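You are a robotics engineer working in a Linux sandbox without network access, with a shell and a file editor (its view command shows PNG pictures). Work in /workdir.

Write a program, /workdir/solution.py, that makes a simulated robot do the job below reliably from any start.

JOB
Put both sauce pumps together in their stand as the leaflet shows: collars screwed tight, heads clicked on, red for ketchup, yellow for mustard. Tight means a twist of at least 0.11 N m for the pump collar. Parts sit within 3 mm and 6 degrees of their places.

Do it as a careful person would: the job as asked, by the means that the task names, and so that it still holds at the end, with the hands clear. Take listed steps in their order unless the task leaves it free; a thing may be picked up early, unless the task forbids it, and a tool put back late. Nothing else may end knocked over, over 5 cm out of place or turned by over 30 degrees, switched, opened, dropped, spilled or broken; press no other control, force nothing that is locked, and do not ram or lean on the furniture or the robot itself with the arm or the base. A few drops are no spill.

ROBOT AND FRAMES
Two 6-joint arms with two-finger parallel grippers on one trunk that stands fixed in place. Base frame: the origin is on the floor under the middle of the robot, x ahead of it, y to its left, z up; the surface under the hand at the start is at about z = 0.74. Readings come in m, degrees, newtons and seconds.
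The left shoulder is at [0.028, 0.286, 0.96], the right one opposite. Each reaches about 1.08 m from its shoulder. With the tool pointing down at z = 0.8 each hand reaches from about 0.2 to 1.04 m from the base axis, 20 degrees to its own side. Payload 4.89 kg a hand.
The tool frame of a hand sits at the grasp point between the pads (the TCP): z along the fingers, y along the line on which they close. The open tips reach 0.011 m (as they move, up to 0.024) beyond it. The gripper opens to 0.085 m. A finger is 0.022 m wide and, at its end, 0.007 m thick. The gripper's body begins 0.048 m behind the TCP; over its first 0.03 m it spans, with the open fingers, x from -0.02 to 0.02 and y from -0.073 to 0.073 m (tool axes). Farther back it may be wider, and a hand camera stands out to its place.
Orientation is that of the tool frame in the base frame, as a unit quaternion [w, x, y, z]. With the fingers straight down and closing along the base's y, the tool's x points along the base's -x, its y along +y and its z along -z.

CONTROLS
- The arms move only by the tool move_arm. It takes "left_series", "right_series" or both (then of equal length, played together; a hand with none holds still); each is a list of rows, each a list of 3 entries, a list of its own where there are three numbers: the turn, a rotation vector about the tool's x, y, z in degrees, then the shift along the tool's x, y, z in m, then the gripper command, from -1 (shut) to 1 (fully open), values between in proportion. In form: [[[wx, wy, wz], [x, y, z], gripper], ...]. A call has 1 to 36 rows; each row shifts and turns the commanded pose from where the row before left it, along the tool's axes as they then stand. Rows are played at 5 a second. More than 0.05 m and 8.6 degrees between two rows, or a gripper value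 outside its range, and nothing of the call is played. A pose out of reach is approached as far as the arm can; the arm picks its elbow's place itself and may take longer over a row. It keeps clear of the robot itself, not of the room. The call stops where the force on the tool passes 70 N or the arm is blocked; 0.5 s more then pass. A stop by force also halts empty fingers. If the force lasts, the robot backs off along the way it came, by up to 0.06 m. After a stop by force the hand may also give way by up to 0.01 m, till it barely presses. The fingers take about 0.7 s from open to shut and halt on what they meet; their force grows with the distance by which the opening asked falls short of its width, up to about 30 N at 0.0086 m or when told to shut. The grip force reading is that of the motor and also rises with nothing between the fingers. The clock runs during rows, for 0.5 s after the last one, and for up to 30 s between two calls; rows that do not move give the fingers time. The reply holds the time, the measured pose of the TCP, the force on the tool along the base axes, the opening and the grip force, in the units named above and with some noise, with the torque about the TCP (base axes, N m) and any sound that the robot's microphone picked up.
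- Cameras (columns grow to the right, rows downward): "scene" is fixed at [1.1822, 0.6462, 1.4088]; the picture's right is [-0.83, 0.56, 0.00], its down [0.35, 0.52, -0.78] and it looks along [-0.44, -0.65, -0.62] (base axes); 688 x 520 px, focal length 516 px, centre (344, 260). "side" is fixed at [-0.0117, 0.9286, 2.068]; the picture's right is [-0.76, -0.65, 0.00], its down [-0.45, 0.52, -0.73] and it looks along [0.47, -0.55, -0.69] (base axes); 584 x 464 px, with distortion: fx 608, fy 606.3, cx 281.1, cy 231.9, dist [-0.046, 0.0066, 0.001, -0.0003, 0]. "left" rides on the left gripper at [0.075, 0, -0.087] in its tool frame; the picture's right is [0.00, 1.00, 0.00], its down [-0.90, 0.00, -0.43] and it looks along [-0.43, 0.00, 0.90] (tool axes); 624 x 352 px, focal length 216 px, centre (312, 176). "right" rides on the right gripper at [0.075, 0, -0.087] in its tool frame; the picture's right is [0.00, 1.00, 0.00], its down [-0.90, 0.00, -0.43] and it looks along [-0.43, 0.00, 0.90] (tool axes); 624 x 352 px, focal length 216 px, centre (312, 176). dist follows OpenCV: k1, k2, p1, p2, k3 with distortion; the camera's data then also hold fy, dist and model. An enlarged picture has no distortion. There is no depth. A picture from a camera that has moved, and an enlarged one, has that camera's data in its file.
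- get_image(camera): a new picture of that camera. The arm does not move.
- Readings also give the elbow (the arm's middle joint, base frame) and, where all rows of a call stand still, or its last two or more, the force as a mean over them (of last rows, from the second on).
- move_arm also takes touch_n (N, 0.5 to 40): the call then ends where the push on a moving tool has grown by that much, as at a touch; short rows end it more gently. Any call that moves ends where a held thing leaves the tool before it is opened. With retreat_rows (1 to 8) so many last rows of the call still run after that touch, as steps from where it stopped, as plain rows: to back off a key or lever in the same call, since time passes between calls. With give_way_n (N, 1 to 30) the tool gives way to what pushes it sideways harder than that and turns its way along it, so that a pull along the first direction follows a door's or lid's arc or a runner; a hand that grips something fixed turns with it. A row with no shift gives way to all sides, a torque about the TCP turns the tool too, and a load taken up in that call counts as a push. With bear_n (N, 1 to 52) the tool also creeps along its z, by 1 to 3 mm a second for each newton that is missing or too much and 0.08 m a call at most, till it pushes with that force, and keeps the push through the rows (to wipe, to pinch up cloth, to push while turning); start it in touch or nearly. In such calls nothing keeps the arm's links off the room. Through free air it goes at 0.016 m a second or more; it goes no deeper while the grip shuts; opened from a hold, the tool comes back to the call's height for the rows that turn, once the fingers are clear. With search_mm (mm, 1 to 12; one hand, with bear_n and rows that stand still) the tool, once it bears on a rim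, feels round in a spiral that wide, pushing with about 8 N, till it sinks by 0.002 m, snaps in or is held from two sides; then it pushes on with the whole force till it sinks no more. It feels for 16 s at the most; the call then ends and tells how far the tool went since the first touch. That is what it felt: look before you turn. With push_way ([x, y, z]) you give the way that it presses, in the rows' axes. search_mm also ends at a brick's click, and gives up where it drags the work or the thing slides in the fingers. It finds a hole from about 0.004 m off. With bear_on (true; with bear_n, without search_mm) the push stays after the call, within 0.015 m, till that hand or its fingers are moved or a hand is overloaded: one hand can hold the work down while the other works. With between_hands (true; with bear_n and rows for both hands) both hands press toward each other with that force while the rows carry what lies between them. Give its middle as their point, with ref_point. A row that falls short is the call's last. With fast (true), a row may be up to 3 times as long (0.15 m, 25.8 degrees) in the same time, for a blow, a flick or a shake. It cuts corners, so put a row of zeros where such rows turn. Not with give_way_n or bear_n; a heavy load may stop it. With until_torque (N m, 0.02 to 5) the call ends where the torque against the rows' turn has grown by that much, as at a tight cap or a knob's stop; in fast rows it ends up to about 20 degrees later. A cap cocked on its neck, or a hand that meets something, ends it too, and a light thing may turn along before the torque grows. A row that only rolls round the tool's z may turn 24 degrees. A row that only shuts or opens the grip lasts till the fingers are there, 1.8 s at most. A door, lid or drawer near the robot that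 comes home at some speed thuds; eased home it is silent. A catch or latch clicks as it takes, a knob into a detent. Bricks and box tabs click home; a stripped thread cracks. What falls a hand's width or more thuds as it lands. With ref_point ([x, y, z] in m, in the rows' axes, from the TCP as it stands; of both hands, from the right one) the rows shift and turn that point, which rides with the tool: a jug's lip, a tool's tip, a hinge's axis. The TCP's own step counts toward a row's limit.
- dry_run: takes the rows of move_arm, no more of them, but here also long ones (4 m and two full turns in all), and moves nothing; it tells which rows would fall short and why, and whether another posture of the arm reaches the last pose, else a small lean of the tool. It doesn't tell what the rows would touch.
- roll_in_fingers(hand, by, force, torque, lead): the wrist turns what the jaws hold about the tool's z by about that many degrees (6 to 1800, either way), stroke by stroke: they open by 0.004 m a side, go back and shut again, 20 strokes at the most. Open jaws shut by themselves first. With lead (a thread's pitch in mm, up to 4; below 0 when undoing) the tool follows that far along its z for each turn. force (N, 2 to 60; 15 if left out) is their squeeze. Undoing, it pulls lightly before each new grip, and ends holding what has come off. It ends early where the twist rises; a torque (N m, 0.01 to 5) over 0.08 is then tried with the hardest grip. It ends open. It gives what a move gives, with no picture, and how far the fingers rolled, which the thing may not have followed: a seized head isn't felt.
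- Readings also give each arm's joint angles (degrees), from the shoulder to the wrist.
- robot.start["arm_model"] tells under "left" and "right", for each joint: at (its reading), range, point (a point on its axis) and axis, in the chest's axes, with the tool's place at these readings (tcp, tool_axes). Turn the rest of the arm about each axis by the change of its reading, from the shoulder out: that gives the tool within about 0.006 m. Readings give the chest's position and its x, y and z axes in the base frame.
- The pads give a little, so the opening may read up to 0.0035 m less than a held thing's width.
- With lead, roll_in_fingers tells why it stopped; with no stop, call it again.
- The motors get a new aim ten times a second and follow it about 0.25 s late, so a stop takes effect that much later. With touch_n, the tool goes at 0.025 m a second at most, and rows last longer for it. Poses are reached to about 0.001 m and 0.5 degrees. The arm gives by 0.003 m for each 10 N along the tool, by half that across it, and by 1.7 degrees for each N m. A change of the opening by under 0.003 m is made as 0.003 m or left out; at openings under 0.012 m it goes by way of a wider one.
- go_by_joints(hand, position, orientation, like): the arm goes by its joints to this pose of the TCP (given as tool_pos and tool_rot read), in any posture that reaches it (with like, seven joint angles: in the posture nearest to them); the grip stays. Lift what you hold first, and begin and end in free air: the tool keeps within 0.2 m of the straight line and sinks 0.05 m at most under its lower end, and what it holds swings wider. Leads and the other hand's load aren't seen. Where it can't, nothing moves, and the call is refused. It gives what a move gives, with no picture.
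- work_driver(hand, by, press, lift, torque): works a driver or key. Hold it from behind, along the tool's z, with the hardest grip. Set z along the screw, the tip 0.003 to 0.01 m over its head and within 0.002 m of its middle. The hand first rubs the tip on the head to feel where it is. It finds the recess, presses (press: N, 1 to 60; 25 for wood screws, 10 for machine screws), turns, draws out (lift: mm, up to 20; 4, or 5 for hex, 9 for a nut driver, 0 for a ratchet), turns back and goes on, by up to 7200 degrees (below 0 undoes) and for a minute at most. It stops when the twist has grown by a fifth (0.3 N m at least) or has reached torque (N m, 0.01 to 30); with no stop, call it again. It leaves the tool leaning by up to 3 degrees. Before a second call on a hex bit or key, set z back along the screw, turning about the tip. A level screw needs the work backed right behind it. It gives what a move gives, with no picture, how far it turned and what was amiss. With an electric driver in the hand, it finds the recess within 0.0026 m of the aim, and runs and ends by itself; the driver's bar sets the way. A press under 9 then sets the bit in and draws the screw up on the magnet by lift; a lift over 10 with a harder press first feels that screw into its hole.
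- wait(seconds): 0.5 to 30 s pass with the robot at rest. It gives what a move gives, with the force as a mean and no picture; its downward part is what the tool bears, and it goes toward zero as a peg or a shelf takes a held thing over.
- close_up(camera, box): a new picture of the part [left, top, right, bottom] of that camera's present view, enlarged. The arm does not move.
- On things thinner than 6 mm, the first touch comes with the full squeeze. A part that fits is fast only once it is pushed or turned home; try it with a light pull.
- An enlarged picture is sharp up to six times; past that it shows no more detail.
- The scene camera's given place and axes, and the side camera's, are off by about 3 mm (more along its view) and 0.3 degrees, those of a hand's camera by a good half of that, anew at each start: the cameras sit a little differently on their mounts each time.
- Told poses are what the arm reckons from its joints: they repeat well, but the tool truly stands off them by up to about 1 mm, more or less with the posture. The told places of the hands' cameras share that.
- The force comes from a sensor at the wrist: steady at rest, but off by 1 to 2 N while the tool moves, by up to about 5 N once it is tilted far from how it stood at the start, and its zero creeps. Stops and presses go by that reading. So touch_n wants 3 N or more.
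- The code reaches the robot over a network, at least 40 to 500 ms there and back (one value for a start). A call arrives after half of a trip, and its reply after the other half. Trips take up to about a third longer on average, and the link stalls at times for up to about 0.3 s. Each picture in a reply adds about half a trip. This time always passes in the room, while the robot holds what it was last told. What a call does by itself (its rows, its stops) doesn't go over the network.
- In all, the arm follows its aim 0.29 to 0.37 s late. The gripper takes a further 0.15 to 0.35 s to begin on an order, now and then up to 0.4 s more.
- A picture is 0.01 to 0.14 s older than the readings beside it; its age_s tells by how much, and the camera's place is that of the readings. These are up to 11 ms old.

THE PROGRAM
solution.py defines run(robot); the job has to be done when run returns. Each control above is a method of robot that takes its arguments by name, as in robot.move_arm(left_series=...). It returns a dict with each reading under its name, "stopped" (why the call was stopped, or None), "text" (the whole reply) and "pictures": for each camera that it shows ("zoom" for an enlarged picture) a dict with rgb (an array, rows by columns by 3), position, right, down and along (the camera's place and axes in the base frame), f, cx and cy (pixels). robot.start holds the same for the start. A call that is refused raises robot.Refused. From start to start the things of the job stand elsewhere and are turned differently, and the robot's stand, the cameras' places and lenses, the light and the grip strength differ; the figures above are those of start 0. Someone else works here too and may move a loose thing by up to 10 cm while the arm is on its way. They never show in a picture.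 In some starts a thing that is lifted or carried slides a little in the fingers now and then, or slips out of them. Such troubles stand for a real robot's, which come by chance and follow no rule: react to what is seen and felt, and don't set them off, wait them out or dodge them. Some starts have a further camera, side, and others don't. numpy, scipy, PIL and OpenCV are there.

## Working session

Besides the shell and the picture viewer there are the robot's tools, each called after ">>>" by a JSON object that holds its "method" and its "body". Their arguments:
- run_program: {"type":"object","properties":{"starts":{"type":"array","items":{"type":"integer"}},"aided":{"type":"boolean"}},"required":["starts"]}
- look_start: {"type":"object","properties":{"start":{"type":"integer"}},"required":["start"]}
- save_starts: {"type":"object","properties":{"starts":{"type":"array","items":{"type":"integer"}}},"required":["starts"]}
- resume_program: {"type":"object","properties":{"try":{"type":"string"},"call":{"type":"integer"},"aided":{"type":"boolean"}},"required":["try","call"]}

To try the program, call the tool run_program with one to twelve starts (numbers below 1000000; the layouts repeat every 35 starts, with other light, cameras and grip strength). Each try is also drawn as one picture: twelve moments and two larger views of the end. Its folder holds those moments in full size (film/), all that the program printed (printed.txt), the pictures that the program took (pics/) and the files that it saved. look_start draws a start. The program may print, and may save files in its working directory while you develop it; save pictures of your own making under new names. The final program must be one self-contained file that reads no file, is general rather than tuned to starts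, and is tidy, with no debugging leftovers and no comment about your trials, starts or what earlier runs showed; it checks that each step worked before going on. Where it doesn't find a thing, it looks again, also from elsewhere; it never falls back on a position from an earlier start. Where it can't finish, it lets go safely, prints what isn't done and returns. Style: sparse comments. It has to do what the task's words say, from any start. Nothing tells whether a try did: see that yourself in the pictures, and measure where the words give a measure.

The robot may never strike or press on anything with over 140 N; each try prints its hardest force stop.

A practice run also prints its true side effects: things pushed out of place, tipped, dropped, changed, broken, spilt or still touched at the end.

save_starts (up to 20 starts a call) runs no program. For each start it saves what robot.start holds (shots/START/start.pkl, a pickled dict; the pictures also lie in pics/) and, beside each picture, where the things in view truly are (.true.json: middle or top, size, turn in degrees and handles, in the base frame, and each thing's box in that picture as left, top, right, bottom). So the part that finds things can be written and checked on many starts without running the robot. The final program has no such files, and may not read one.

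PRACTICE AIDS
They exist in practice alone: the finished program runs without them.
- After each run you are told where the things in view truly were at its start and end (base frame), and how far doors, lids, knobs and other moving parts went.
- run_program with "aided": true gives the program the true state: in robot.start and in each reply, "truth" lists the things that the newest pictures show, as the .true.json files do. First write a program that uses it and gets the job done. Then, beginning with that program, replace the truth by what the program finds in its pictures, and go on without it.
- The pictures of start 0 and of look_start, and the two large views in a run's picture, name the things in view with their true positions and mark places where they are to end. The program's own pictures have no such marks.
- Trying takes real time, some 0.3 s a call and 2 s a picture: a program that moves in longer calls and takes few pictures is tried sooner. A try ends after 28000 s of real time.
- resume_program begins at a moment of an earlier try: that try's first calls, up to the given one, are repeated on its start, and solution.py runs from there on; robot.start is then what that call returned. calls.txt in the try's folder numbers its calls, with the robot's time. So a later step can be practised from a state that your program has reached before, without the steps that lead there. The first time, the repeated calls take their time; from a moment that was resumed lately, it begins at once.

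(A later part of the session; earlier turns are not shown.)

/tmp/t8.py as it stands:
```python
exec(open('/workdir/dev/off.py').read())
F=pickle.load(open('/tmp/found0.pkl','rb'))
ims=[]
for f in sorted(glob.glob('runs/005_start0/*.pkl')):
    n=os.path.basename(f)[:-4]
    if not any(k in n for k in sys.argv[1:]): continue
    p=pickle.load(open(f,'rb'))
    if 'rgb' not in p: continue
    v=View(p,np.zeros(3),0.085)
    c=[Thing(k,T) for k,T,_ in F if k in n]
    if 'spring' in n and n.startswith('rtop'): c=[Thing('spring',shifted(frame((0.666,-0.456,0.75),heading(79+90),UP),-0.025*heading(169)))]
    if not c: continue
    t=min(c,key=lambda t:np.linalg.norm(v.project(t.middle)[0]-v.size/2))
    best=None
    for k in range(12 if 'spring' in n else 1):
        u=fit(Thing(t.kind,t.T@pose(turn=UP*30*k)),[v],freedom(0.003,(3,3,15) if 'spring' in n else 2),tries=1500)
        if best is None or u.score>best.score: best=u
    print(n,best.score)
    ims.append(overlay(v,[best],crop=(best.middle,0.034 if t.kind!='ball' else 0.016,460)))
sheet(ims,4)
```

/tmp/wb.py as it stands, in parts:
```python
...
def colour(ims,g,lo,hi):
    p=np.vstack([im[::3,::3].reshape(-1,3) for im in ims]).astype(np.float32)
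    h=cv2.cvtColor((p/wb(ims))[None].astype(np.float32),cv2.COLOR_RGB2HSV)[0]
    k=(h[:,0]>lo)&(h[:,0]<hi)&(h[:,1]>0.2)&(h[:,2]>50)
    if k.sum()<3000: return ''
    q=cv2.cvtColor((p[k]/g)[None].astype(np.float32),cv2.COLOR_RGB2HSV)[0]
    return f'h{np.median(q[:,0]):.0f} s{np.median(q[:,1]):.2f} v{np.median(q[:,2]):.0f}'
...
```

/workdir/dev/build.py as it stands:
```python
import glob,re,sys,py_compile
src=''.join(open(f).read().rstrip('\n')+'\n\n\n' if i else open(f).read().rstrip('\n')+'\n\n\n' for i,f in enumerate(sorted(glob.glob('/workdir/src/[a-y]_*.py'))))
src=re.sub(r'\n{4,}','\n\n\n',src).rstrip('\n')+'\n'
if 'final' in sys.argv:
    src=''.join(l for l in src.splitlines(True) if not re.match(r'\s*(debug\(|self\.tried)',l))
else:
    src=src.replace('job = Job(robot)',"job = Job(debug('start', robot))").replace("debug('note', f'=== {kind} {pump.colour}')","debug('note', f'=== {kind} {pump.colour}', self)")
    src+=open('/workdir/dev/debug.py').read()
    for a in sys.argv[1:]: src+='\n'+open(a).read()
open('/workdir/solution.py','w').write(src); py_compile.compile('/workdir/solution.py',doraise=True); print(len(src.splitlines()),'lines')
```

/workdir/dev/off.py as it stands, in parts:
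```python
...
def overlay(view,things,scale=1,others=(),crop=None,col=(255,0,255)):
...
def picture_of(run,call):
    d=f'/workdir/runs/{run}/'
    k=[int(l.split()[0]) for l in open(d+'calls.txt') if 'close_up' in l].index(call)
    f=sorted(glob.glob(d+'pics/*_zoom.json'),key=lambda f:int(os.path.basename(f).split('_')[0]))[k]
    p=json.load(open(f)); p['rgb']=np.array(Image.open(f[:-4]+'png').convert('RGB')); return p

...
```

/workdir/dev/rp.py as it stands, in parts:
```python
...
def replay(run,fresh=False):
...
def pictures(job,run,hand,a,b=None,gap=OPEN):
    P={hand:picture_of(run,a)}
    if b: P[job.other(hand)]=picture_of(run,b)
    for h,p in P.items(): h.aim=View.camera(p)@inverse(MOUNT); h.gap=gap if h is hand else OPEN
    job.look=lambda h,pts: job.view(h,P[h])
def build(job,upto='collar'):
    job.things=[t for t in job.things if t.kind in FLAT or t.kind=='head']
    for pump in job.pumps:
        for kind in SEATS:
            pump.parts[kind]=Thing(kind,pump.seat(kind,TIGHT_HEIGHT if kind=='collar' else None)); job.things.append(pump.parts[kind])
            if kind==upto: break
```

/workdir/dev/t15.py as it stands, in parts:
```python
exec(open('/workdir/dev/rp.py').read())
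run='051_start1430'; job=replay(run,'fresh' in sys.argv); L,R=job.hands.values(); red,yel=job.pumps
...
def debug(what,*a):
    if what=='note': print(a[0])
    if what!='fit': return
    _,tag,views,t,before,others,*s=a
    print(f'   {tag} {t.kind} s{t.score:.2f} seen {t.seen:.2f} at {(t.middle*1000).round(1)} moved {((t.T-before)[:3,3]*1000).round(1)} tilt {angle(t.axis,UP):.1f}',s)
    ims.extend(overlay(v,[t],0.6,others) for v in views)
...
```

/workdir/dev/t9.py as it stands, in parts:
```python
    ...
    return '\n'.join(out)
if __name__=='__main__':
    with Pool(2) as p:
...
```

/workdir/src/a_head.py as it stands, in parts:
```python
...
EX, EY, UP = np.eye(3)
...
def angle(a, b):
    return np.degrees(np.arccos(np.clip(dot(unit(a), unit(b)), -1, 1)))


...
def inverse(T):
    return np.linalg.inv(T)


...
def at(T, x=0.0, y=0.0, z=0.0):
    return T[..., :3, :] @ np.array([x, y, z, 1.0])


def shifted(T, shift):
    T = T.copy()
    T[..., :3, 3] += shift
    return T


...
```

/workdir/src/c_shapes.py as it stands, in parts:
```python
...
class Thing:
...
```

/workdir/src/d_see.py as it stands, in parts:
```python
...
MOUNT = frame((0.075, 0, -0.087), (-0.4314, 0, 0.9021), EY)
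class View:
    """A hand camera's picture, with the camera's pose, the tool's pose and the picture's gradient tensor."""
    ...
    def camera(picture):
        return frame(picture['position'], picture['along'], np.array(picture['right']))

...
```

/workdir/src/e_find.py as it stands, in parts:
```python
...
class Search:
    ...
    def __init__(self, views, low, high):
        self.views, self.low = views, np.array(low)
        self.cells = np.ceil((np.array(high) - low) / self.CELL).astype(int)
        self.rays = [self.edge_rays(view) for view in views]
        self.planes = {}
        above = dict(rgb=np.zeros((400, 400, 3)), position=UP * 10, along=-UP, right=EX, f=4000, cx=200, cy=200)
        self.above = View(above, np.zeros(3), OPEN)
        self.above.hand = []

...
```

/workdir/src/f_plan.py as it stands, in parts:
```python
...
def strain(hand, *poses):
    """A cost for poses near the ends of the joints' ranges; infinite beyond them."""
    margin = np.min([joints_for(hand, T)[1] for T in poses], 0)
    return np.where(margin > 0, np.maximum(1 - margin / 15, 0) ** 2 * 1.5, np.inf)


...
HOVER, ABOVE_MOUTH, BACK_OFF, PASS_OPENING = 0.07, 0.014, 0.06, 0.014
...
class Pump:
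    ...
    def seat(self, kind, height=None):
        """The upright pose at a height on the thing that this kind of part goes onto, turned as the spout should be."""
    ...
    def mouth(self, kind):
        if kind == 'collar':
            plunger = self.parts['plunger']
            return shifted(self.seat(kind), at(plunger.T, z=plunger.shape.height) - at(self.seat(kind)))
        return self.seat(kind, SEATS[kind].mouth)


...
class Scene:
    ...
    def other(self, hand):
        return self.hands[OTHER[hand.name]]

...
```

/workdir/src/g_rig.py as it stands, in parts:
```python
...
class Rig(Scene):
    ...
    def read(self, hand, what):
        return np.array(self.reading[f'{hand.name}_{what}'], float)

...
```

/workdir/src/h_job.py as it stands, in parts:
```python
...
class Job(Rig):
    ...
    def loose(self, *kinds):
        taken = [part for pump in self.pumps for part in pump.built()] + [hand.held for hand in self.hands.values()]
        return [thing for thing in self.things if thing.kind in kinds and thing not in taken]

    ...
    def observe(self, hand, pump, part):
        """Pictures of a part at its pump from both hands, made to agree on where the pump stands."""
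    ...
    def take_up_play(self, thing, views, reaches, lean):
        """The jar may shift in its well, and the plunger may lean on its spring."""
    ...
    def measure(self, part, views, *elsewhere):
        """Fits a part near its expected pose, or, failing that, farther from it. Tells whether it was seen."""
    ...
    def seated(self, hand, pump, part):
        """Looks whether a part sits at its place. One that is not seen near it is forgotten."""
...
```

View /tmp/m.png

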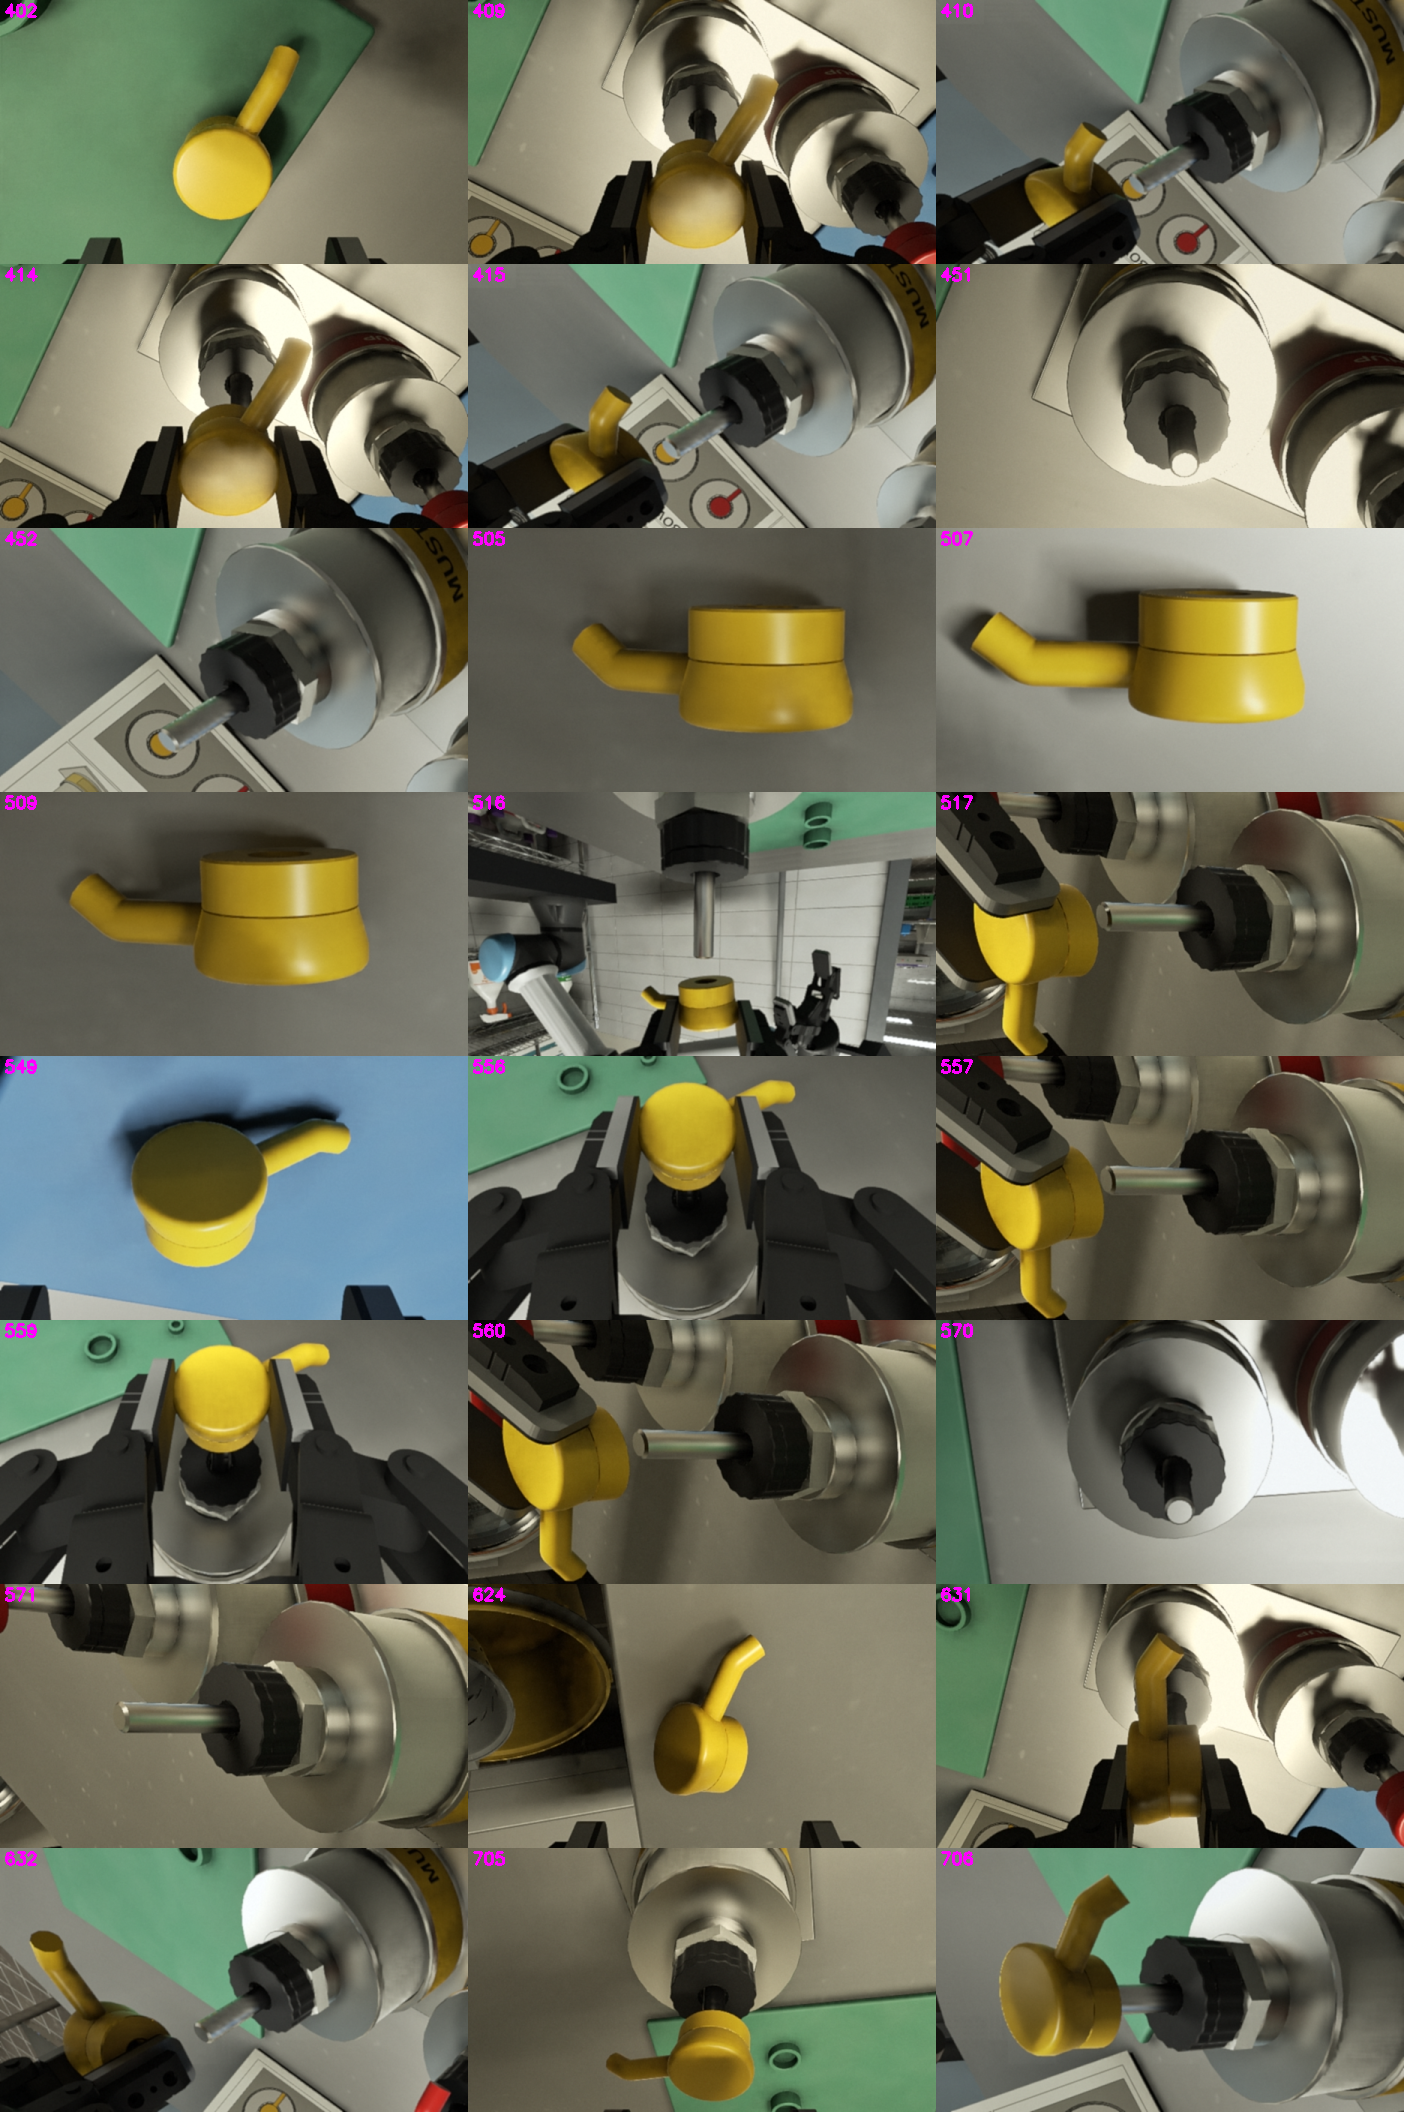

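```bash
cd /workdir && export OMP_NUM_THREADS=1 && python3 dev/build.py >/dev/null; cat > dev/t16.py <<'EOF'
exec(open('/workdir/dev/rp.py').read())
run='055_start1445'; job=replay(run,'fresh' in sys.argv); L,R=job.hands.values(); red,yel=job.pumps
head=[t for t in job.loose('head') if t.colour=='yellow'][0]
rh=[t for t in job.loose('head') if t.colour=='red'][0]
build(job); ims=[]; rh.T=red.seat('head'); red.parts['head']=rh
def debug(what,*a):
    if what=='note': print(a[0])
    if what!='fit': return
    _,tag,views,t,before,others,*s=a
    print(f'   {tag} {t.kind} s{t.score:.2f} seen {t.seen:.2f} at {(t.middle*1000).round(1)} moved {((t.T-before)[:3,3]*1000).round(1)} tilt {angle(t.axis,UP):.1f}',s)
    if SHOW and tag in('stem','part'): ims.extend(overlay(v,[t],0.75,others) for v in views)
def who(c):
    return np.round(picture_of(run,c)['position'],3)
for a,b in ((409,410),(414,415),(516,517),(556,557),(559,560),(696,697),(699,700)):
    print(a,who(a),b,who(b))
for h,a,b in ((R,409,410),(R,414,415),(L,556,557),(L,559,560)):
    SHOW=a in (414,559)
    pictures(job,run,h,a,b,0.033); head.T=shifted(yel.mouth('head'),UP*ABOVE_MOUTH); h.held=head
    print(a); job.measure(head,job.observe(h,yel,head)); h.held=None
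    print('  mouth',(at(yel.mouth('head'))*1000).round(1),'head foot',(at(head.T)*1000).round(1),'stem top',(at(yel.parts['plunger'].T,z=yel.parts['plunger'].shape.height)*1000).round(1))
while len(ims)%2: ims.append(ims[0]*0)
cv2.imwrite('/tmp/m.png',np.vstack([np.hstack(ims[i:i+2]) for i in range(0,len(ims),2)])[...,::-1])
EOF
python3 dev/t16.py; python3 dev/build.py final; grep -n "SEATS = " -A14 src/*.py | cut -c1-170
```

```text
409 [ 0.67 -0.09  1.04] 410 [0.5  0.04 1.04]
414 [ 0.67 -0.09  1.05] 415 [0.5  0.04 1.04]
516 [0.78 0.06 0.9 ] 517 [ 0.85 -0.26  1.04]
556 [0.75 0.   1.06] 557 [ 0.85 -0.26  1.04]
559 [0.76 0.   1.06] 560 [ 0.85 -0.26  1.04]
696 [0.75 0.06 1.02] 697 [0.54 0.11 1.04]
699 [0.75 0.07 1.02] 700 [0.54 0.11 1.04]
409
   landmark cover s0.50 seen 0.33 at [732.2 -43.2 838. ] moved [ 1.6 -0.8  0. ] tilt 0.0 []
   twin cover s0.49 seen 0.33 at [732.5 -43.4 836.5] moved [ 0.3 -0.2 -1.5] tilt 0.0 []
   stem plunger s0.40 seen 0.42 at [731.9 -40.8 876. ] moved [-0.4  2.3  0. ] tilt 0.3 []
   part head s0.45 seen 0.60 at [730.6 -45.9 939. ] moved [ 0.4 -3.6 -1. ] tilt 2.3 []
  mouth [732.  -40.7 915. ] head foot [731. -46. 928.] stem top [732.  -40.7 915. ]
414
   landmark cover s0.51 seen 0.35 at [732.3 -43.3 838. ] moved [ 0.1 -0.1  0. ] tilt 0.0 []
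   twin cover s0.47 seen 0.34 at [732.6 -43.6 836.4] moved [ 0.4 -0.3 -1.6] tilt 0.0 []
   stem plunger s0.34 seen 0.43 at [732.1 -40.7 876. ] moved [-0.   0.1  0. ] tilt 0.5 []
   part head s0.50 seen 0.58 at [733.2 -46.8 939.4] moved [ 0.7 -5.6 -0.6] tilt 3.1 []
  mouth [732.3 -40.6 915. ] head foot [732.8 -46.3 928.4] stem top [732.3 -40.6 915. ]
556
   landmark cover s0.50 seen 0.16 at [732.5 -44.2 838. ] moved [ 0.2 -1.   0. ] tilt 0.0 []
   twin cover s0.48 seen 0.32 at [731.1 -42.  838.5] moved [-1.4  2.3  0.5] tilt 0.0 []
   stem plunger s0.56 seen 0.34 at [731.8 -41.5 876. ] moved [-0.3  0.1 -0. ] tilt 0.4 []
   part head s0.41 seen 0.61 at [731.5 -46.1 937.5] moved [-1.7 -5.1 -2.5] tilt 5.3 []
  mouth [731.8 -41.2 915. ] head foot [730.6 -45.7 926.5] stem top [731.8 -41.2 915. ]
559
   landmark cover s0.49 seen 0.18 at [732.9 -43.3 838. ] moved [0.4 1.  0. ] tilt 0.0 []
   twin cover s0.53 seen 0.30 at [730.9 -41.9 838.4] moved [-2.   1.3  0.4] tilt 0.0 []
   stem plunger s0.56 seen 0.36 at [732.2 -40.5 876. ] moved [0. 0. 0.] tilt 0.5 []
   part head s0.50 seen 0.57 at [732.2 -45.5 939.4] moved [ 0.4 -4.2 -0.6] tilt 0.4 []
  mouth [732.3 -40.2 915. ] head foot [732.2 -45.4 928.4] stem top [732.3 -40.2 915. ]
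2194 lines
src/f_plan.py:118:SEATS = {
src/f_plan.py-119-    'jar': Seat('stand', 8, 50, 50),
src/f_plan.py-120-    'cover': Seat('jar', 79, 85, 85),
src/f_plan.py-121-    'barrel': Seat('cover', -63, 22, 22),
src/f_plan.py-122-    'ball': Seat('barrel', 5, 106, 106),
src/f_plan.py-123-    'spring': Seat('barrel', 23, 106, 106),
src/f_plan.py-124-    'plunger': Seat('barrel', 73, 106, 106),
src/f_plan.py-125-    'collar': Seat('barrel', 100.5, 151, 94),
src/f_plan.py-126-    'head': Seat('plunger', 67, 78, 40),
src/f_plan.py-127-}
src/f_plan.py-128-HOVER, ABOVE_MOUTH, BACK_OFF, PASS_OPENING = 0.07, 0.014, 0.06, 0.014
src/f_plan.py-129-# Poses between the arms in which a part may be handed over.
src/f_plan.py-130-MEETINGS = frame(np.random.default_rng(2).uniform((0.58, -0.12, 0.98), (0.8, 0.12, 1.12), (6000, 3)),
src/f_plan.py-131-                 *np.random.default_rng(3).normal(size=(2, 6000, 3)))
src/f_plan.py-132-# The holding hand takes the cover's boss and the barrel's hexagon together: its lean, the height over the cover's foot
```

```bash
cd /workdir && awk '$2>480 && $2<960' runs/055_start1445/calls.txt | grep close_up | awk '{printf "%s(%s) ", $1,$2}'; echo; grep -n "^def fit" -A48 src/d_see.py src/e_find.py | cut -d- -f3- | head -90; grep -n "^def best_of" -A8 src/*.py;  grep -n "^def freedom" -A10 src/*.py
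```

```text
210(481.6) 211(482.1) 214(488.8) 221(506.4) 222(506.9) 226(517.8) 227(518.3) 230(525.9) 237(544.5) 238(545.0) 242(556.6) 243(557.0) 245(563.7) 249(575.9) 276(658.1) 278(661.9) 280(666.0) 281(666.7) 288(680.5) 290(684.7) 294(700.8) 301(720.5) 302(721.0) 304(723.8) 305(724.3) 307(727.9) 308(728.4) 310(731.9) 311(732.4) 313(735.3) 314(735.8) 316(738.6) 317(739.1) 319(742.2) 320(742.6) 322(745.3) 323(745.8) 326(759.6) 333(780.0) 334(780.5) 338(792.1) 339(792.6) 341(799.4) 345(809.5) 367(882.5) 369(886.4) 371(890.6) 372(891.3) 379(904.8) 381(908.9) 385(926.2) 392(946.4) 393(946.9) 
src/d_see.py:137:def fit(thing, views, spread, others=(), tries=200, stride=1, rounds=3):
    """Moves the thing to where its edges agree best with the pictures, and scores it there."""
    rng = np.random.default_rng(0)
    size = np.linalg.norm(thing.shape.edges[:, :3] - (0, 0, thing.shape.height / 2), axis=1).mean()
    span = np.linalg.norm(spread[:3], axis=1).max() + 0.5 * size * np.radians(np.linalg.norm(spread[3:], axis=1).max())
    centre = np.zeros(6)
    for k in range(rounds):
        seen = Evidence(thing, views, others, 2 * span, stride)
        blur = max(0.25 * span, 0.0001)
        starts = [np.zeros(6)]
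        if tries and k == 0:
            moves = rng.normal(size=(tries, 6)) * rng.uniform(0.3, 1.2, (tries, 1)) @ spread.T
            starts += list(moves[np.argsort(-seen.scores(moves, blur))[:4]])
        for i, move in enumerate(starts):
            for b in np.geomspace(blur, 0.0001, 7):
                move = seen.climb(move, b, centre, spread)
            starts[i] = move
        move = starts[np.argmax(seen.scores(np.array(starts), 0.0002))]
        thing.T = shifted(turned(thing.T, seen.middle, move[3:]), move[:3])
        centre, span = centre - move, min(span, 0.002)
    thing.score, thing.seen = float(seen.scores(move[None], 0.0003)[0]), seen.seen
    return thing


def best_of(trials, head_start=0.0):
    """The best of some fits, where the first one is trusted a little more."""
    return max(trials, key=lambda trial: trial.score + head_start * (trial is trials[0]))


def colour_cast(view):
    """What the camera makes of grey, from a picture that is mostly of the steel table."""
    pixels = view.rgb[(view.rgb.mean(2) > 0.5 * np.median(view.rgb)) & (view.rgb.max(2) < 245)] + 1
    return np.median(pixels / pixels.mean(1, keepdims=True), 0)


def find_mount_error(picture, gap):
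    """Where the camera sits off its told place, in its own axes, from the look of the open fingers."""
    view = View(picture, np.zeros(3), gap)
    view.hand = []
    fingers = Thing('pads', view.tool, shape=pads(gap))
    fit(fingers, [view], freedom((0.0015, 0.0015, 0.004), 0, view.axes.T), tries=1500)
    return view.axes @ (view.tool - fingers.T)[:3, 3], fingers.score


src/d_see.py:161:def best_of(trials, head_start=0.0):
src/d_see.py-162-    """The best of some fits, where the first one is trusted a little more."""
src/d_see.py-163-    return max(trials, key=lambda trial: trial.score + head_start * (trial is trials[0]))
src/d_see.py-164-
src/d_see.py-165-
src/d_see.py-166-def colour_cast(view):
src/d_see.py-167-    """What the camera makes of grey, from a picture that is mostly of the steel table."""
src/d_see.py-168-    pixels = view.rgb[(view.rgb.mean(2) > 0.5 * np.median(view.rgb)) & (view.rgb.max(2) < 245)] + 1
src/d_see.py-169-    return np.median(pixels / pixels.mean(1, keepdims=True), 0)
src/d_see.py:130:def freedom(shift, turn, axes=np.eye(3)):
src/d_see.py-131-    """How far a pose may be off, as a matrix: metres along and degrees about some axes."""
src/d_see.py-132-    out = np.zeros((6, 6))
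src/d_see.py-133-    out[:3, :3], out[3:, 3:] = axes * np.asarray(shift), axes * np.asarray(turn)
src/d_see.py-134-    return out
src/d_see.py-135-
src/d_see.py-136-
src/d_see.py-137-def fit(thing, views, spread, others=(), tries=200, stride=1, rounds=3):
src/d_see.py-138-    """Moves the thing to where its edges agree best with the pictures, and scores it there."""
src/d_see.py-139-    rng = np.random.default_rng(0)
src/d_see.py-140-    size = np.linalg.norm(thing.shape.edges[:, :3] - (0, 0, thing.shape.height / 2), axis=1).mean()
```

```bash
cd /workdir && export OMP_NUM_THREADS=1 && python3 dev/build.py >/dev/null; cat > dev/t17.py <<'EOF'
exec(open('/workdir/dev/rp.py').read())
run='055_start1445'; job=replay(run,'fresh' in sys.argv); L,R=job.hands.values(); red,yel=job.pumps
build(job,'spring'); ims=[]
def debug(what,*a):
    if what=='note': print(a[0])
    if what!='fit': return
    _,tag,views,t,before,others,*s=a
    print(f'   {tag} {t.kind} s{t.score:.2f} seen {t.seen:.2f} at {(t.middle*1000).round(1)} moved {((t.T-before)[:3,3]*1000).round(1)} tilt {angle(t.axis,UP):.1f} top {(at(t.T,z=t.shape.height)*1000).round(1)}',s)
    if tag in('stem','part') and t.kind=='plunger': ims.extend(overlay(v,[t],0.6,others) for v in views)
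def who(c):
    return np.round(picture_of(run,c)['position'],3)
for a,b in ((221,222),(226,227),(333,334),(338,339)):
    print(a,who(a),b,who(b))
pl=Thing('plunger',shifted(yel.mouth('plunger'),UP*ABOVE_MOUTH)); job.things.append(pl); R.held=pl
pictures(job,run,R,221,222,0.012); job.measure(pl,job.observe(R,yel,pl)); R.held=None
pictures(job,run,R,226,227,0.03); pl.T=yel.seat('plunger'); print(job.seated(R,yel,pl)); yel.parts['plunger']=pl
co=Thing('collar',shifted(yel.mouth('collar'),UP*ABOVE_MOUTH)); job.things.append(co); R.held=co
pictures(job,run,R,333,334,0.042); job.measure(co,job.observe(R,yel,co)); R.held=None
pictures(job,run,R,338,339,0.06); co.T=yel.seat('collar'); print(job.seated(R,yel,co))
while len(ims)%4: ims.append(ims[0]*0)
cv2.imwrite('/tmp/m.png',np.vstack([np.hstack(ims[i:i+4]) for i in range(0,len(ims),4)])[...,::-1])
EOF
python3 dev/t17.py; python3 dev/build.py final
```

```text
221 [ 0.66 -0.06  1.05] 222 [0.77 0.17 1.05]
226 [ 0.66 -0.06  1.06] 227 [0.77 0.17 1.05]
333 [ 0.66 -0.07  1.04] 334 [0.85 0.17 1.04]
338 [ 0.66 -0.06  1.03] 339 [0.85 0.17 1.04]
   landmark barrel s0.30 seen 0.41 at [729.8 -43.5 817. ] moved [-0.7 -1.1  0. ] tilt 0.0 top [729.8 -43.5 870. ] []
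   twin barrel s0.29 seen 0.36 at [732.5 -42.5 815.6] moved [ 2.7  1.  -1.4] tilt 0.0 top [732.5 -42.5 868.6] []
   part plunger s0.48 seen 1.08 at [729.5 -43.3 925.6] moved [-1.3 -1.1  2.6] tilt 0.4 top [729.8 -43.2 964.6] []
   landmark barrel s0.29 seen 0.47 at [730.3 -43.5 817. ] moved [ 0.5 -0.   0. ] tilt 0.0 top [730.3 -43.5 870. ] []
   twin barrel s0.30 seen 0.38 at [732.6 -42.3 815.7] moved [ 2.2  1.2 -1.3] tilt 0.0 top [732.6 -42.3 868.7] []
   part plunger s0.62 seen 0.69 at [731.1 -43.9 877.4] moved [0.2 1.1 1.5] tilt 2.3 top [731.6 -45.4 916.4] []
seated: off [0.21 1.12 1.47] tilt 2.3 yaw -0.4
True
   landmark barrel s0.27 seen 0.47 at [730.5 -43.6 817. ] moved [ 0.1 -0.   0. ] tilt 0.0 top [730.5 -43.6 870. ] []
   twin barrel s0.30 seen 0.36 at [732.6 -43.1 815.5] moved [ 2.2  0.4 -1.5] tilt 0.0 top [732.6 -43.1 868.5] []
   stem plunger s0.50 seen 0.47 at [731.9 -43.8 876. ] moved [0.8 0.2 0. ] tilt 2.4 top [732.3 -45.4 914.9] []
   part collar s0.40 seen 0.78 at [730.1 -47.8 939.7] moved [-1.6 -2.4  2.3] tilt 0.7 top [730.2 -47.8 948.2] []
   landmark barrel s0.28 seen 0.19 at [729.8 -43.7 817. ] moved [-0.7 -0.2  0. ] tilt 0.0 top [729.8 -43.7 870. ] []
   twin barrel s0.19 seen 0.18 at [729.2 -43.5 817. ] moved [-0.5  0.2  0. ] tilt 0.0 top [729.2 -43.5 870. ] []
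2194 linesTraceback (most recent call last):
  File "/workdir/dev/t17.py", line 19, in <module>
    pictures(job,run,R,338,339,0.06); co.T=yel.seat('collar'); print(job.seated(R,yel,co))
                                                                     ~~~~~~~~~~^^^^^^^^^^
  File "/workdir/src/h_job.py", line 297, in seated
    views = self.observe(hand, pump, part)
  File "/workdir/src/h_job.py", line 257, in observe
    raise Missing(f'the {landmark.kind} is not where it was')
Missing: the barrel is not where it was
```

View /tmp/m.png

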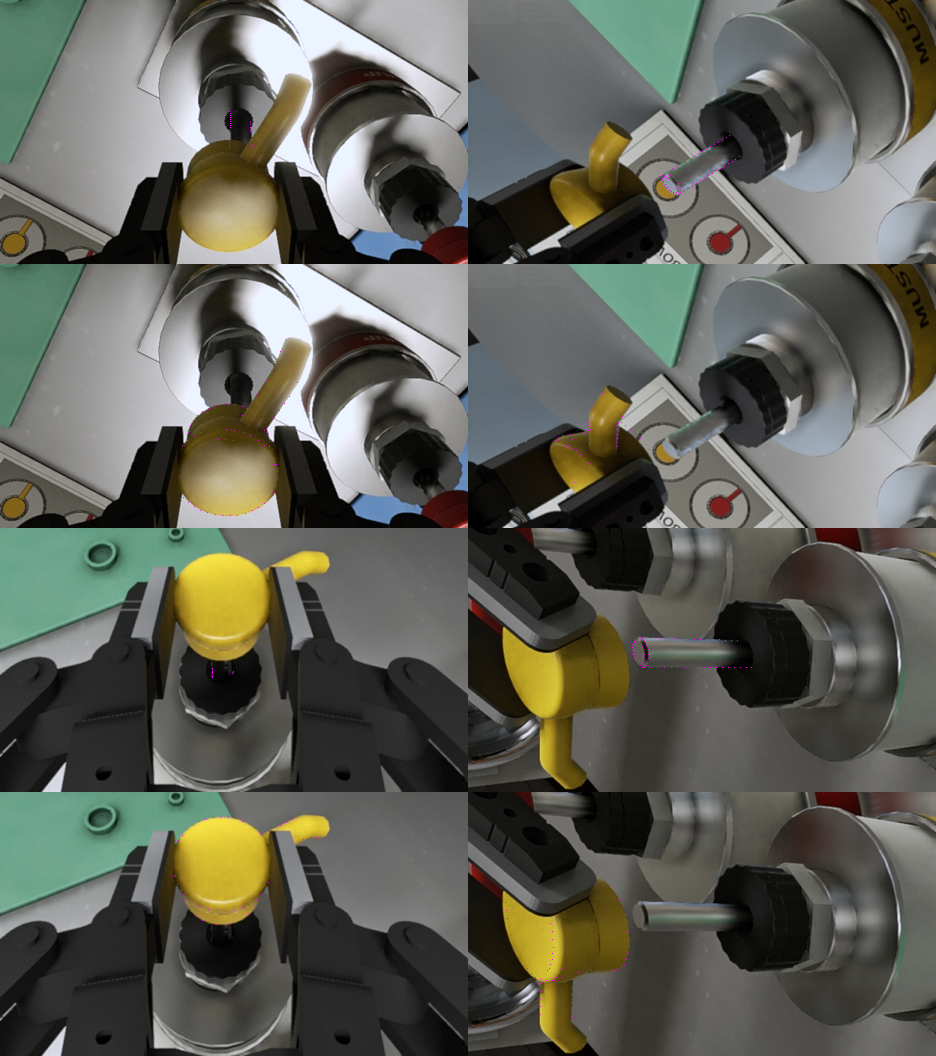

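```bash
cd /workdir && export OMP_NUM_THREADS=1 && tail -48 runs/055_start1444/calls.txt | awk '{printf "%s:%s ", $1,substr($4,1,1)}'; echo; python3 dev/build.py >/dev/null; cat > dev/t18.py <<'EOF'
exec(open('/workdir/dev/rp.py').read())
import copy
LOG=[]
def debug(what,*a):
    if what=='fit': LOG.append((a[1],a[3].score,a[3].seen))
def one(run):
    job=replay(run); L,R=job.hands.values(); out=[]
    heads={t.colour:t for t in job.loose('head')}
    C=[l.split() for l in open(f'/workdir/runs/{run}/calls.txt')]
    cu=[int(c[0]) for c in C if c[3]=='close_up']
    pairs=[c for c in cu if c+1 in cu and c>len(C)-50]
    for c in pairs:
        P=picture_of(run,c); Q=picture_of(run,c+1)
        T=View.camera(P)@inverse(MOUNT)
        build(job)
        pump=min(job.pumps,key=lambda p:np.linalg.norm(at(p.mouth('head'))-at(T)))
        if np.linalg.norm(at(pump.mouth('head'))+UP*0.028-at(T))>0.03: continue
        head=heads[pump.colour]; TQ=View.camera(Q)@inverse(MOUNT)
        h=min((L,R),key=lambda h:strain(h.name,T)+strain(job.other(h).name,TQ))
        pictures(job,run,h,c,c+1,0.033); head.T=shifted(pump.mouth('head'),UP*ABOVE_MOUTH); h.held=head
        LOG.clear()
        try: views=job.observe(h,pump,head)
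        except Missing as e: out.append(f'{run} {c} {e}'); h.held=None; continue
        pl,co=pump.parts['plunger'],pump.parts['collar']
        top=at(pl.T,z=pl.shape.height); nominal=at(co.T); s1=LOG[-1][1]
        job.take_up_play(co,views,(0.001,0.003),0); s2=LOG[-1][1]
        job.measure(head,views); h.held=None
        f=lambda v:f'{v[0]*1000:5.1f} {v[1]*1000:5.1f}'
        out.append(f'{run} {c} {pump.colour[:3]} {h.name[0]} stem-nom {f(top-nominal)} s{s1:.2f} tilt {angle(pl.axis,UP):.1f} | collar-nom {f(at(co.T)-nominal)} s{s2:.2f} | stem-collar {f(top-at(co.T))} | head-stem {f(at(head.T)-top)}')
    return '\n'.join(out)
if __name__=='__main__':
    with Pool(2) as p:
        for m in p.imap(one,sys.argv[1:]): print(m,flush=True)
EOF
timeout 560 python3 dev/t18.py $(for s in $(seq 1436 1447); do echo 055_start$s; done); python3 dev/build.py final
```

```text
342:m 343:c 344:m 345:c 346:m 347:m 348:m 349:c 350:m 351:m 352:m 353:m 354:m 355:m 356:c 357:c 358:m 359:c 360:c 361:m 362:m 363:m 364:m 365:c 366:c 367:m 368:m 369:c 370:m 371:m 372:m 373:m 374:m 375:m 376:m 377:c 378:c 379:m 380:c 381:c 382:m 383:m 384:m 385:m 386:c 387:c 388:m 389:m 
055_start1436 376 the cover is not where it was
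055_start1436 397 red l stem-nom   1.4  -1.4 s0.55 tilt 0.8 | collar-nom   0.1  -0.1 s0.37 | stem-collar   1.3  -1.3 | head-stem  -1.8   0.5
055_start1436 414 yel l stem-nom  -0.3   2.4 s0.42 tilt 0.2 | collar-nom  -0.6   1.0 s0.30 | stem-collar   0.3   1.4 | head-stem   0.5  -0.8
055_start1437 322 the cover is not where it was
055_start1437 343 red l stem-nom   0.2   1.1 s0.53 tilt 0.7 | collar-nom  -0.0   0.0 s0.37 | stem-collar   0.2   1.1 | head-stem   0.5   0.5
055_start1437 361 yel r stem-nom   0.3   0.7 s0.52 tilt 0.2 | collar-nom  -0.4  -0.7 s0.34 | stem-collar   0.7   1.4 | head-stem  -0.5  -1.7
055_start1438 447 red l stem-nom  -0.8  -0.4 s0.58 tilt 0.4 | collar-nom   0.0   0.0 s0.28 | stem-collar  -0.8  -0.4 | head-stem  -3.1  -0.5
055_start1438 451 red l stem-nom  -0.9  -0.1 s0.55 tilt 0.4 | collar-nom  -0.5  -0.2 s0.32 | stem-collar  -0.4   0.1 | head-stem  -0.3  -0.0
055_start1438 468 yel r stem-nom   1.0   0.5 s0.47 tilt 0.3 | collar-nom   0.8   0.2 s0.34 | stem-collar   0.2   0.3 | head-stem  -5.3  -2.6
055_start1438 471 yel r stem-nom   2.2  -1.7 s0.62 tilt 0.2 | collar-nom   0.8   0.2 s0.35 | stem-collar   1.4  -1.9 | head-stem  -0.6   0.1
055_start1439 353 red l stem-nom   0.1   1.2 s0.45 tilt 0.4 | collar-nom   0.2   0.2 s0.36 | stem-collar  -0.1   1.0 | head-stem  -0.7   0.1
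055_start1439 370 yel r stem-nom   1.8  -1.2 s0.60 tilt 0.1 | collar-nom   0.1   0.1 s0.33 | stem-collar   1.7  -1.3 | head-stem  -1.5   1.1
055_start1440 360 red l stem-nom   1.2   1.1 s0.59 tilt 0.4 | collar-nom  -0.5   0.7 s0.40 | stem-collar   1.7   0.4 | head-stem   0.8  -2.9
055_start1440 363 red l stem-nom   0.6   0.6 s0.52 tilt 0.4 | collar-nom  -0.7   0.7 s0.38 | stem-collar   1.3  -0.1 | head-stem  -0.3  -0.3
055_start1440 381 yel r stem-nom  -1.9  -0.8 s0.47 tilt 0.6 | collar-nom  -1.0  -0.0 s0.41 | stem-collar  -0.9  -0.8 | head-stem   2.5   1.4
055_start1440 384 yel r stem-nom  -1.8  -0.8 s0.51 tilt 0.6 | collar-nom  -1.0   0.0 s0.40 | stem-collar  -0.9  -0.9 | head-stem  -0.4  -0.2
055_start1441 358 red l stem-nom  -1.1   1.2 s0.56 tilt 0.5 | collar-nom  -0.3   0.5 s0.36 | stem-collar  -0.8   0.8 | head-stem  -1.8   1.6
055_start1441 361 red l stem-nom  -1.1   1.3 s0.55 tilt 0.5 | collar-nom  -0.3   0.6 s0.34 | stem-collar  -0.8   0.7 | head-stem  -0.6   0.4
055_start1441 378 yel r stem-nom  -0.2  -0.9 s0.55 tilt 0.3 | collar-nom  -0.0   0.2 s0.34 | stem-collar  -0.1  -1.2 | head-stem  -1.5   2.1
055_start1442 347 red l stem-nom   0.3  -1.1 s0.44 tilt 0.6 | collar-nom  -0.3   0.8 s0.40 | stem-collar   0.6  -1.9 | head-stem  -1.2   0.2
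055_start1442 351 red l stem-nom   0.4  -0.1 s0.52 tilt 0.4 | collar-nom  -0.3   1.0 s0.41 | stem-collar   0.7  -1.0 | head-stem   1.0  -0.0
055_start1442 354 red l stem-nom   0.3  -0.1 s0.52 tilt 0.4 | collar-nom  -0.3   1.0 s0.42 | stem-collar   0.6  -1.1 | head-stem   0.1  -0.3
055_start1442 374 yel r stem-nom   1.0   0.9 s0.55 tilt 0.6 | collar-nom  -0.2   0.5 s0.37 | stem-collar   1.2   0.3 | head-stem  -1.5   0.8
055_start1443 375 red r stem-nom  -0.0  -0.8 s0.41 tilt 0.5 | collar-nom  -1.3   0.2 s0.35 | stem-collar   1.3  -1.1 | head-stem  -2.0   0.6
055_start1443 393 yel r stem-nom  -0.6   0.8 s0.56 tilt 0.5 | collar-nom  -0.1  -0.1 s0.36 | stem-collar  -0.6   0.9 | head-stem   0.3   1.0
055_start1443 398 yel r stem-nom   1.7   1.0 s0.59 tilt 0.7 | collar-nom  -0.1  -0.2 s0.36 | stem-collar   1.8   1.2 | head-stem  -2.2   0.3
055_start1444 356 red l stem-nom  -0.0   1.0 s0.51 tilt 0.3 | collar-nom  -0.7  -0.1 s0.34 | stem-collar   0.7   1.1 | head-stem  -2.9  -1.2
055_start1444 359 red l stem-nom   0.1   1.1 s0.53 tilt 0.4 | collar-nom  -0.7   0.1 s0.34 | stem-collar   0.7   1.0 | head-stem  -0.9   0.2
055_start1444 377 yel r stem-nom  -0.0  -0.1 s0.42 tilt 0.0 | collar-nom  -0.6   0.2 s0.37 | stem-collar   0.5  -0.3 | head-stem  -1.9  -0.6
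055_start1444 380 yel r stem-nom  -0.0   0.0 s0.41 tilt 0.1 | collar-nom  -0.6   0.1 s0.37 | stem-collar   0.6  -0.0 | head-stem  -0.4  -0.9
055_start1445 696 yel l stem-nom   0.1   2.9 s0.42 tilt 0.4 | collar-nom   0.2   1.4 s0.38 | stem-collar  -0.1   1.5 | head-stem   0.5  -3.7
055_start1445 699 yel l stem-nom   0.2   2.4 s0.42 tilt 0.7 | collar-nom   0.3   1.3 s0.39 | stem-collar  -0.1   1.1 | head-stem   0.1  -0.1
055_start1446 343 the cover is not where it was
055_start1446 364 red l stem-nom   0.1   0.6 s0.62 tilt 0.5 | collar-nom  -0.1  -0.4 s0.33 | stem-collar   0.2   1.0 | head-stem  -0.5  -0.3
055_start1446 381 yel r stem-nom  -0.9  -0.4 s0.45 tilt 0.3 | collar-nom  -0.1   0.3 s0.32 | stem-collar  -0.8  -0.7 | head-stem  -0.9   0.5
055_start1447 348 the cover is not where it was
055_start1447 368 red l stem-nom  -1.5   1.8 s0.46 tilt 0.8 | collar-nom  -0.5   0.8 s0.33 | stem-collar  -1.0   0.9 | head-stem   0.8   0.5
055_start1447 385 yel l stem-nom  -0.7   0.4 s0.48 tilt 0.3 | collar-nom  -0.9   0.5 s0.36 | stem-collar   0.2  -0.1 | head-stem  -1.8   0.3
2194 lines
```

```bash
cd /workdir && for f in runs/0[3-5]*/printed.txt; do awk -v f=$f '/=== head/{h=1} /=== (jar|cover|barrel|ball|spring|plunger|collar)/{h=0} h&&/lowered/{printf "%s ", $0; print ""}' $f; done | sed 's/.*short \([-0-9.]*\) of depth \([0-9.]*\).*/\1/' | sort -n | tr '\n' ' '; echo; grep -n "def creep" -A28 src/g_rig.py; grep -n "'head'" src/c_shapes.py; grep -n "def head" -A16 src/c_shapes.py
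```

```text
76:    def creep(self, hand, *legs, touch=5):
77-        """Goes to each pose in turn, in steps of the given length, until the tool meets something."""
78-        poses = [hand.aim]
79-        for goal, step in legs:
80-            poses += line(poses[-1], goal, step, 3)
81-        return self.play({hand: poses[1:]}, touch_n=touch)
82-
83-    def back_off(self, hand, opening, length):
84-        """Opens the fingers and draws them straight back."""
85-        hand.held = None
86-        self.fingers(hand, opening)
87-        clear, away = hand.aim @ pose(-UP * 0.02), hand.aim @ pose(-UP * length)
88-        self.play({hand: line(hand.aim, clear, 0.005) + line(clear, away, 0.02) + [away]})
89-
90-    def go(self, hand, goal, opening=None, make_room=True):
91-        """Takes a free way to the goal; the other arm is parked if it is in the way."""
92-        if make_room:
93-            self.make_room(hand, goal)
94-        if opening is not None:
95-            hand.ask(opening)
96-        for _ in range(3):
97-            try:
98-                way = self.route(hand, goal)
99-            except Trouble:
100-                if not make_room:
101-                    raise
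102-                self.park(self.other(hand))
103-                way = self.route(hand, goal)
104-            if self.play({hand: way}):
193:    'head': Shape(
```

```bash
cd /workdir && grep -l lowered runs/*/printed.txt | tail -3; grep -A14 "=== head" runs/050_start1421/printed.txt 2>/dev/null | cut -c1-200 | head -60; sed -n 178,205p src/c_shapes.py
```

```text
         wall(14.5, 95, 105, 0.5), polygon(hexagon(94)), polygon(hexagon(85), 0.7),
         *(segment(a, b, 0, 0.7) for a, b in zip(hexagon(85), hexagon(94)))], 106),
    'ball': Shape(
        [Tube(0, 7, 2, 14)], [sphere(8), circle(5.8, 11, 2)], 16, ('glitter', 1, around(5, 8), around(2, 8, 3))),
    'spring': Shape(
        [Tube(8.4, 10, 0, 50)], [coil()], 50, ('glitter', 1, *(around(7, z, 4) for z in range(1, 50, 6)))),
    'plunger': Shape(
        [Tube(0, 10.5, 0, 14), Tube(0, 5, 14, 78)],
        [circle(10.5, 14), circle(10.5, 1), wall(10.5, 2, 13), wall(5, 15, 76), circle(5, 77), circle(4, 78)], 78,
        ('dark', 0.4, around(10.5, 7), around(8, 14))),
    'collar': Shape(
        [Tube(15, 19.5, 0, 12), Tube(5.7, 19.5, 12, 17)],
        [circle(19.6, 17), circle(19.7, 11.8), circle(19.6, 0), wall(19.8, 1, 16), circle(7.2, 17), circle(15.2, 0),
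         circle(7.2, 12), circle(5.8, 13.5)], 17,
        ('dark', 0.4, around(13, 17), around(19.5, 8), around(17.3, 0))),
    'head': Shape(
        [Tube(0, 15, 0, 14), Tube(0, 16.9, 14, 22), Tube(0, 4.25, 15, 44, SPOUT)],
        [outline(around(15.4, 20.5, 40), heading(np.arange(40) * 9 + 90), 1.5), circle(15, 0), circle(6, 0, 2),
         wall(15, 1, 10), wall((15, 16.9), 10, 20), segment((17, 0, 14.5), (34, 0, 14.5), 4.25, 1.5),
         segment((35, 0, 14), (43, 0, 8.5), 4.25, 1.5)], 22,
        ('red yellow', 0.5, around(10, 22), around(15, 6), around(10, 0), [(x, 0, 18.7) for x in (22, 27, 32)])),
    'stand': stand_shape(), 'leaflet': leaflet_shape(),
    **{kind: board_shape(kind.split()[0], side) for kind, side in BOARDS.items()},
}


def gripper_boxes(gap):
    tip, half = fingertip(gap) / MM, gap / MM / 2
```

```bash
cd /workdir && ls runs | tail -60 | tr '\n' ' '; echo; ls runs/050_start*/ | head -20; for d in runs/050_start*; do head -c 300 $d/printed.txt; done | head; grep -rl "lowered" runs --include=*.txt --include=*.log | tail -3; grep -n "def debug" -A25 src/*.py dev/*.py | grep -v "^dev/t" | head -50
```

```text
047_start1401 047_start1402 047_start1403 047_start1404 047_start1405 047_start1406 047_start1407 047_start1408 047_start1409 047_start1410 047_start1411 048_start1412 048_start1413 048_start1414 048_start1415 048_start1416 048_start1417 048_start1418 048_start1419 048_start1420 048_start1421 048_start1422 048_start1423 049_start1421 049_start1423 050_start12 050_start1421 050_start1423 050_start19 050_start25 050_start3 050_start30 050_start33 051_start1424 051_start1425 051_start1426 051_start1427 051_start1428 051_start1429 051_start1430 051_start1431 051_start1432 051_start1433 051_start1434 051_start1435 052_start1423 053_start30 054_start30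 055_start1436 055_start1437 055_start1438 055_start1439 055_start1440 055_start1441 055_start1442 055_start1443 055_start1444 055_start1445 055_start1446 055_start1447 
runs/050_start12/:
calls.txt
film
film.png
fits
log.txt
ov
pics
printed.txt
solution.py
state

runs/050_start1421/:
calls.txt
film
film.png
fits
log.txt
ov
pics
Both pumps are assembled.
Both pumps are assembled.
Both pumps are assembled.
Both pumps are assembled.
Both pumps are assembled.
Mishap: the jar is not where it was.
Both pumps are assembled.
Mishap: the barrel could not be lined up as it was held.
Both pumps are assembled.
Mishap: the cover could not be taken.
runs/041_start80/log.txt
runs/023_start4/log.txt
runs/050_start3/log.txt
dev/debug.py:38:def debug(what, *a):
dev/debug.py-39-    if what == 'start':
dev/debug.py-40-        robot = a[0]
dev/debug.py-41-        class Spy:
dev/debug.py-42-            Refused = robot.Refused
dev/debug.py-43-            start = robot.start
dev/debug.py-44-            def __getattr__(self, name):
dev/debug.py-45-                def call(**k):
dev/debug.py-46-                    r = getattr(robot, name)(**k)
dev/debug.py-47-                    _D['calls'] = _D.get('calls', 0) + 1
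dev/debug.py-48-                    if r.get('truth'):
dev/debug.py-49-                        _D['truth'] = r['truth'] + [t for t in _D['truth'] if name == 'close_up' and _D.get('last') == 'close_up' and not any(
dev/debug.py-50-                            o['name'] == t['name'] and np.linalg.norm(np.subtract(o['centre'], t['centre'])) < 0.004 for o in r['truth'])]
dev/debug.py-51-                    _D['last'] = name
dev/debug.py-52-                    return r
dev/debug.py-53-                return call
dev/debug.py-54-        return Spy()
dev/debug.py-55-    if what == 'note':
dev/debug.py-56-        _log(' ', a[0])
dev/debug.py-57-        if a[0].startswith('==='):
dev/debug.py-58-            _log(f"   call {_D.get('calls')} cpu {time.process_time() - _D['t0']:.0f}")
dev/debug.py-59-            if len(a) > 1:
dev/debug.py-60-                job = a[1]
dev/debug.py-61-                os.makedirs('state', exist_ok=True)
dev/debug.py-62-                pickle.dump({'things': [(t.kind, t.T, t.colour, t.score) for t in job.things],
dev/debug.py-63-                             'pumps': [{k: job.things.index(p) for k, p in q.parts.items()} for q in job.pumps],
--
--
--
--
--
--
--
--
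--
```

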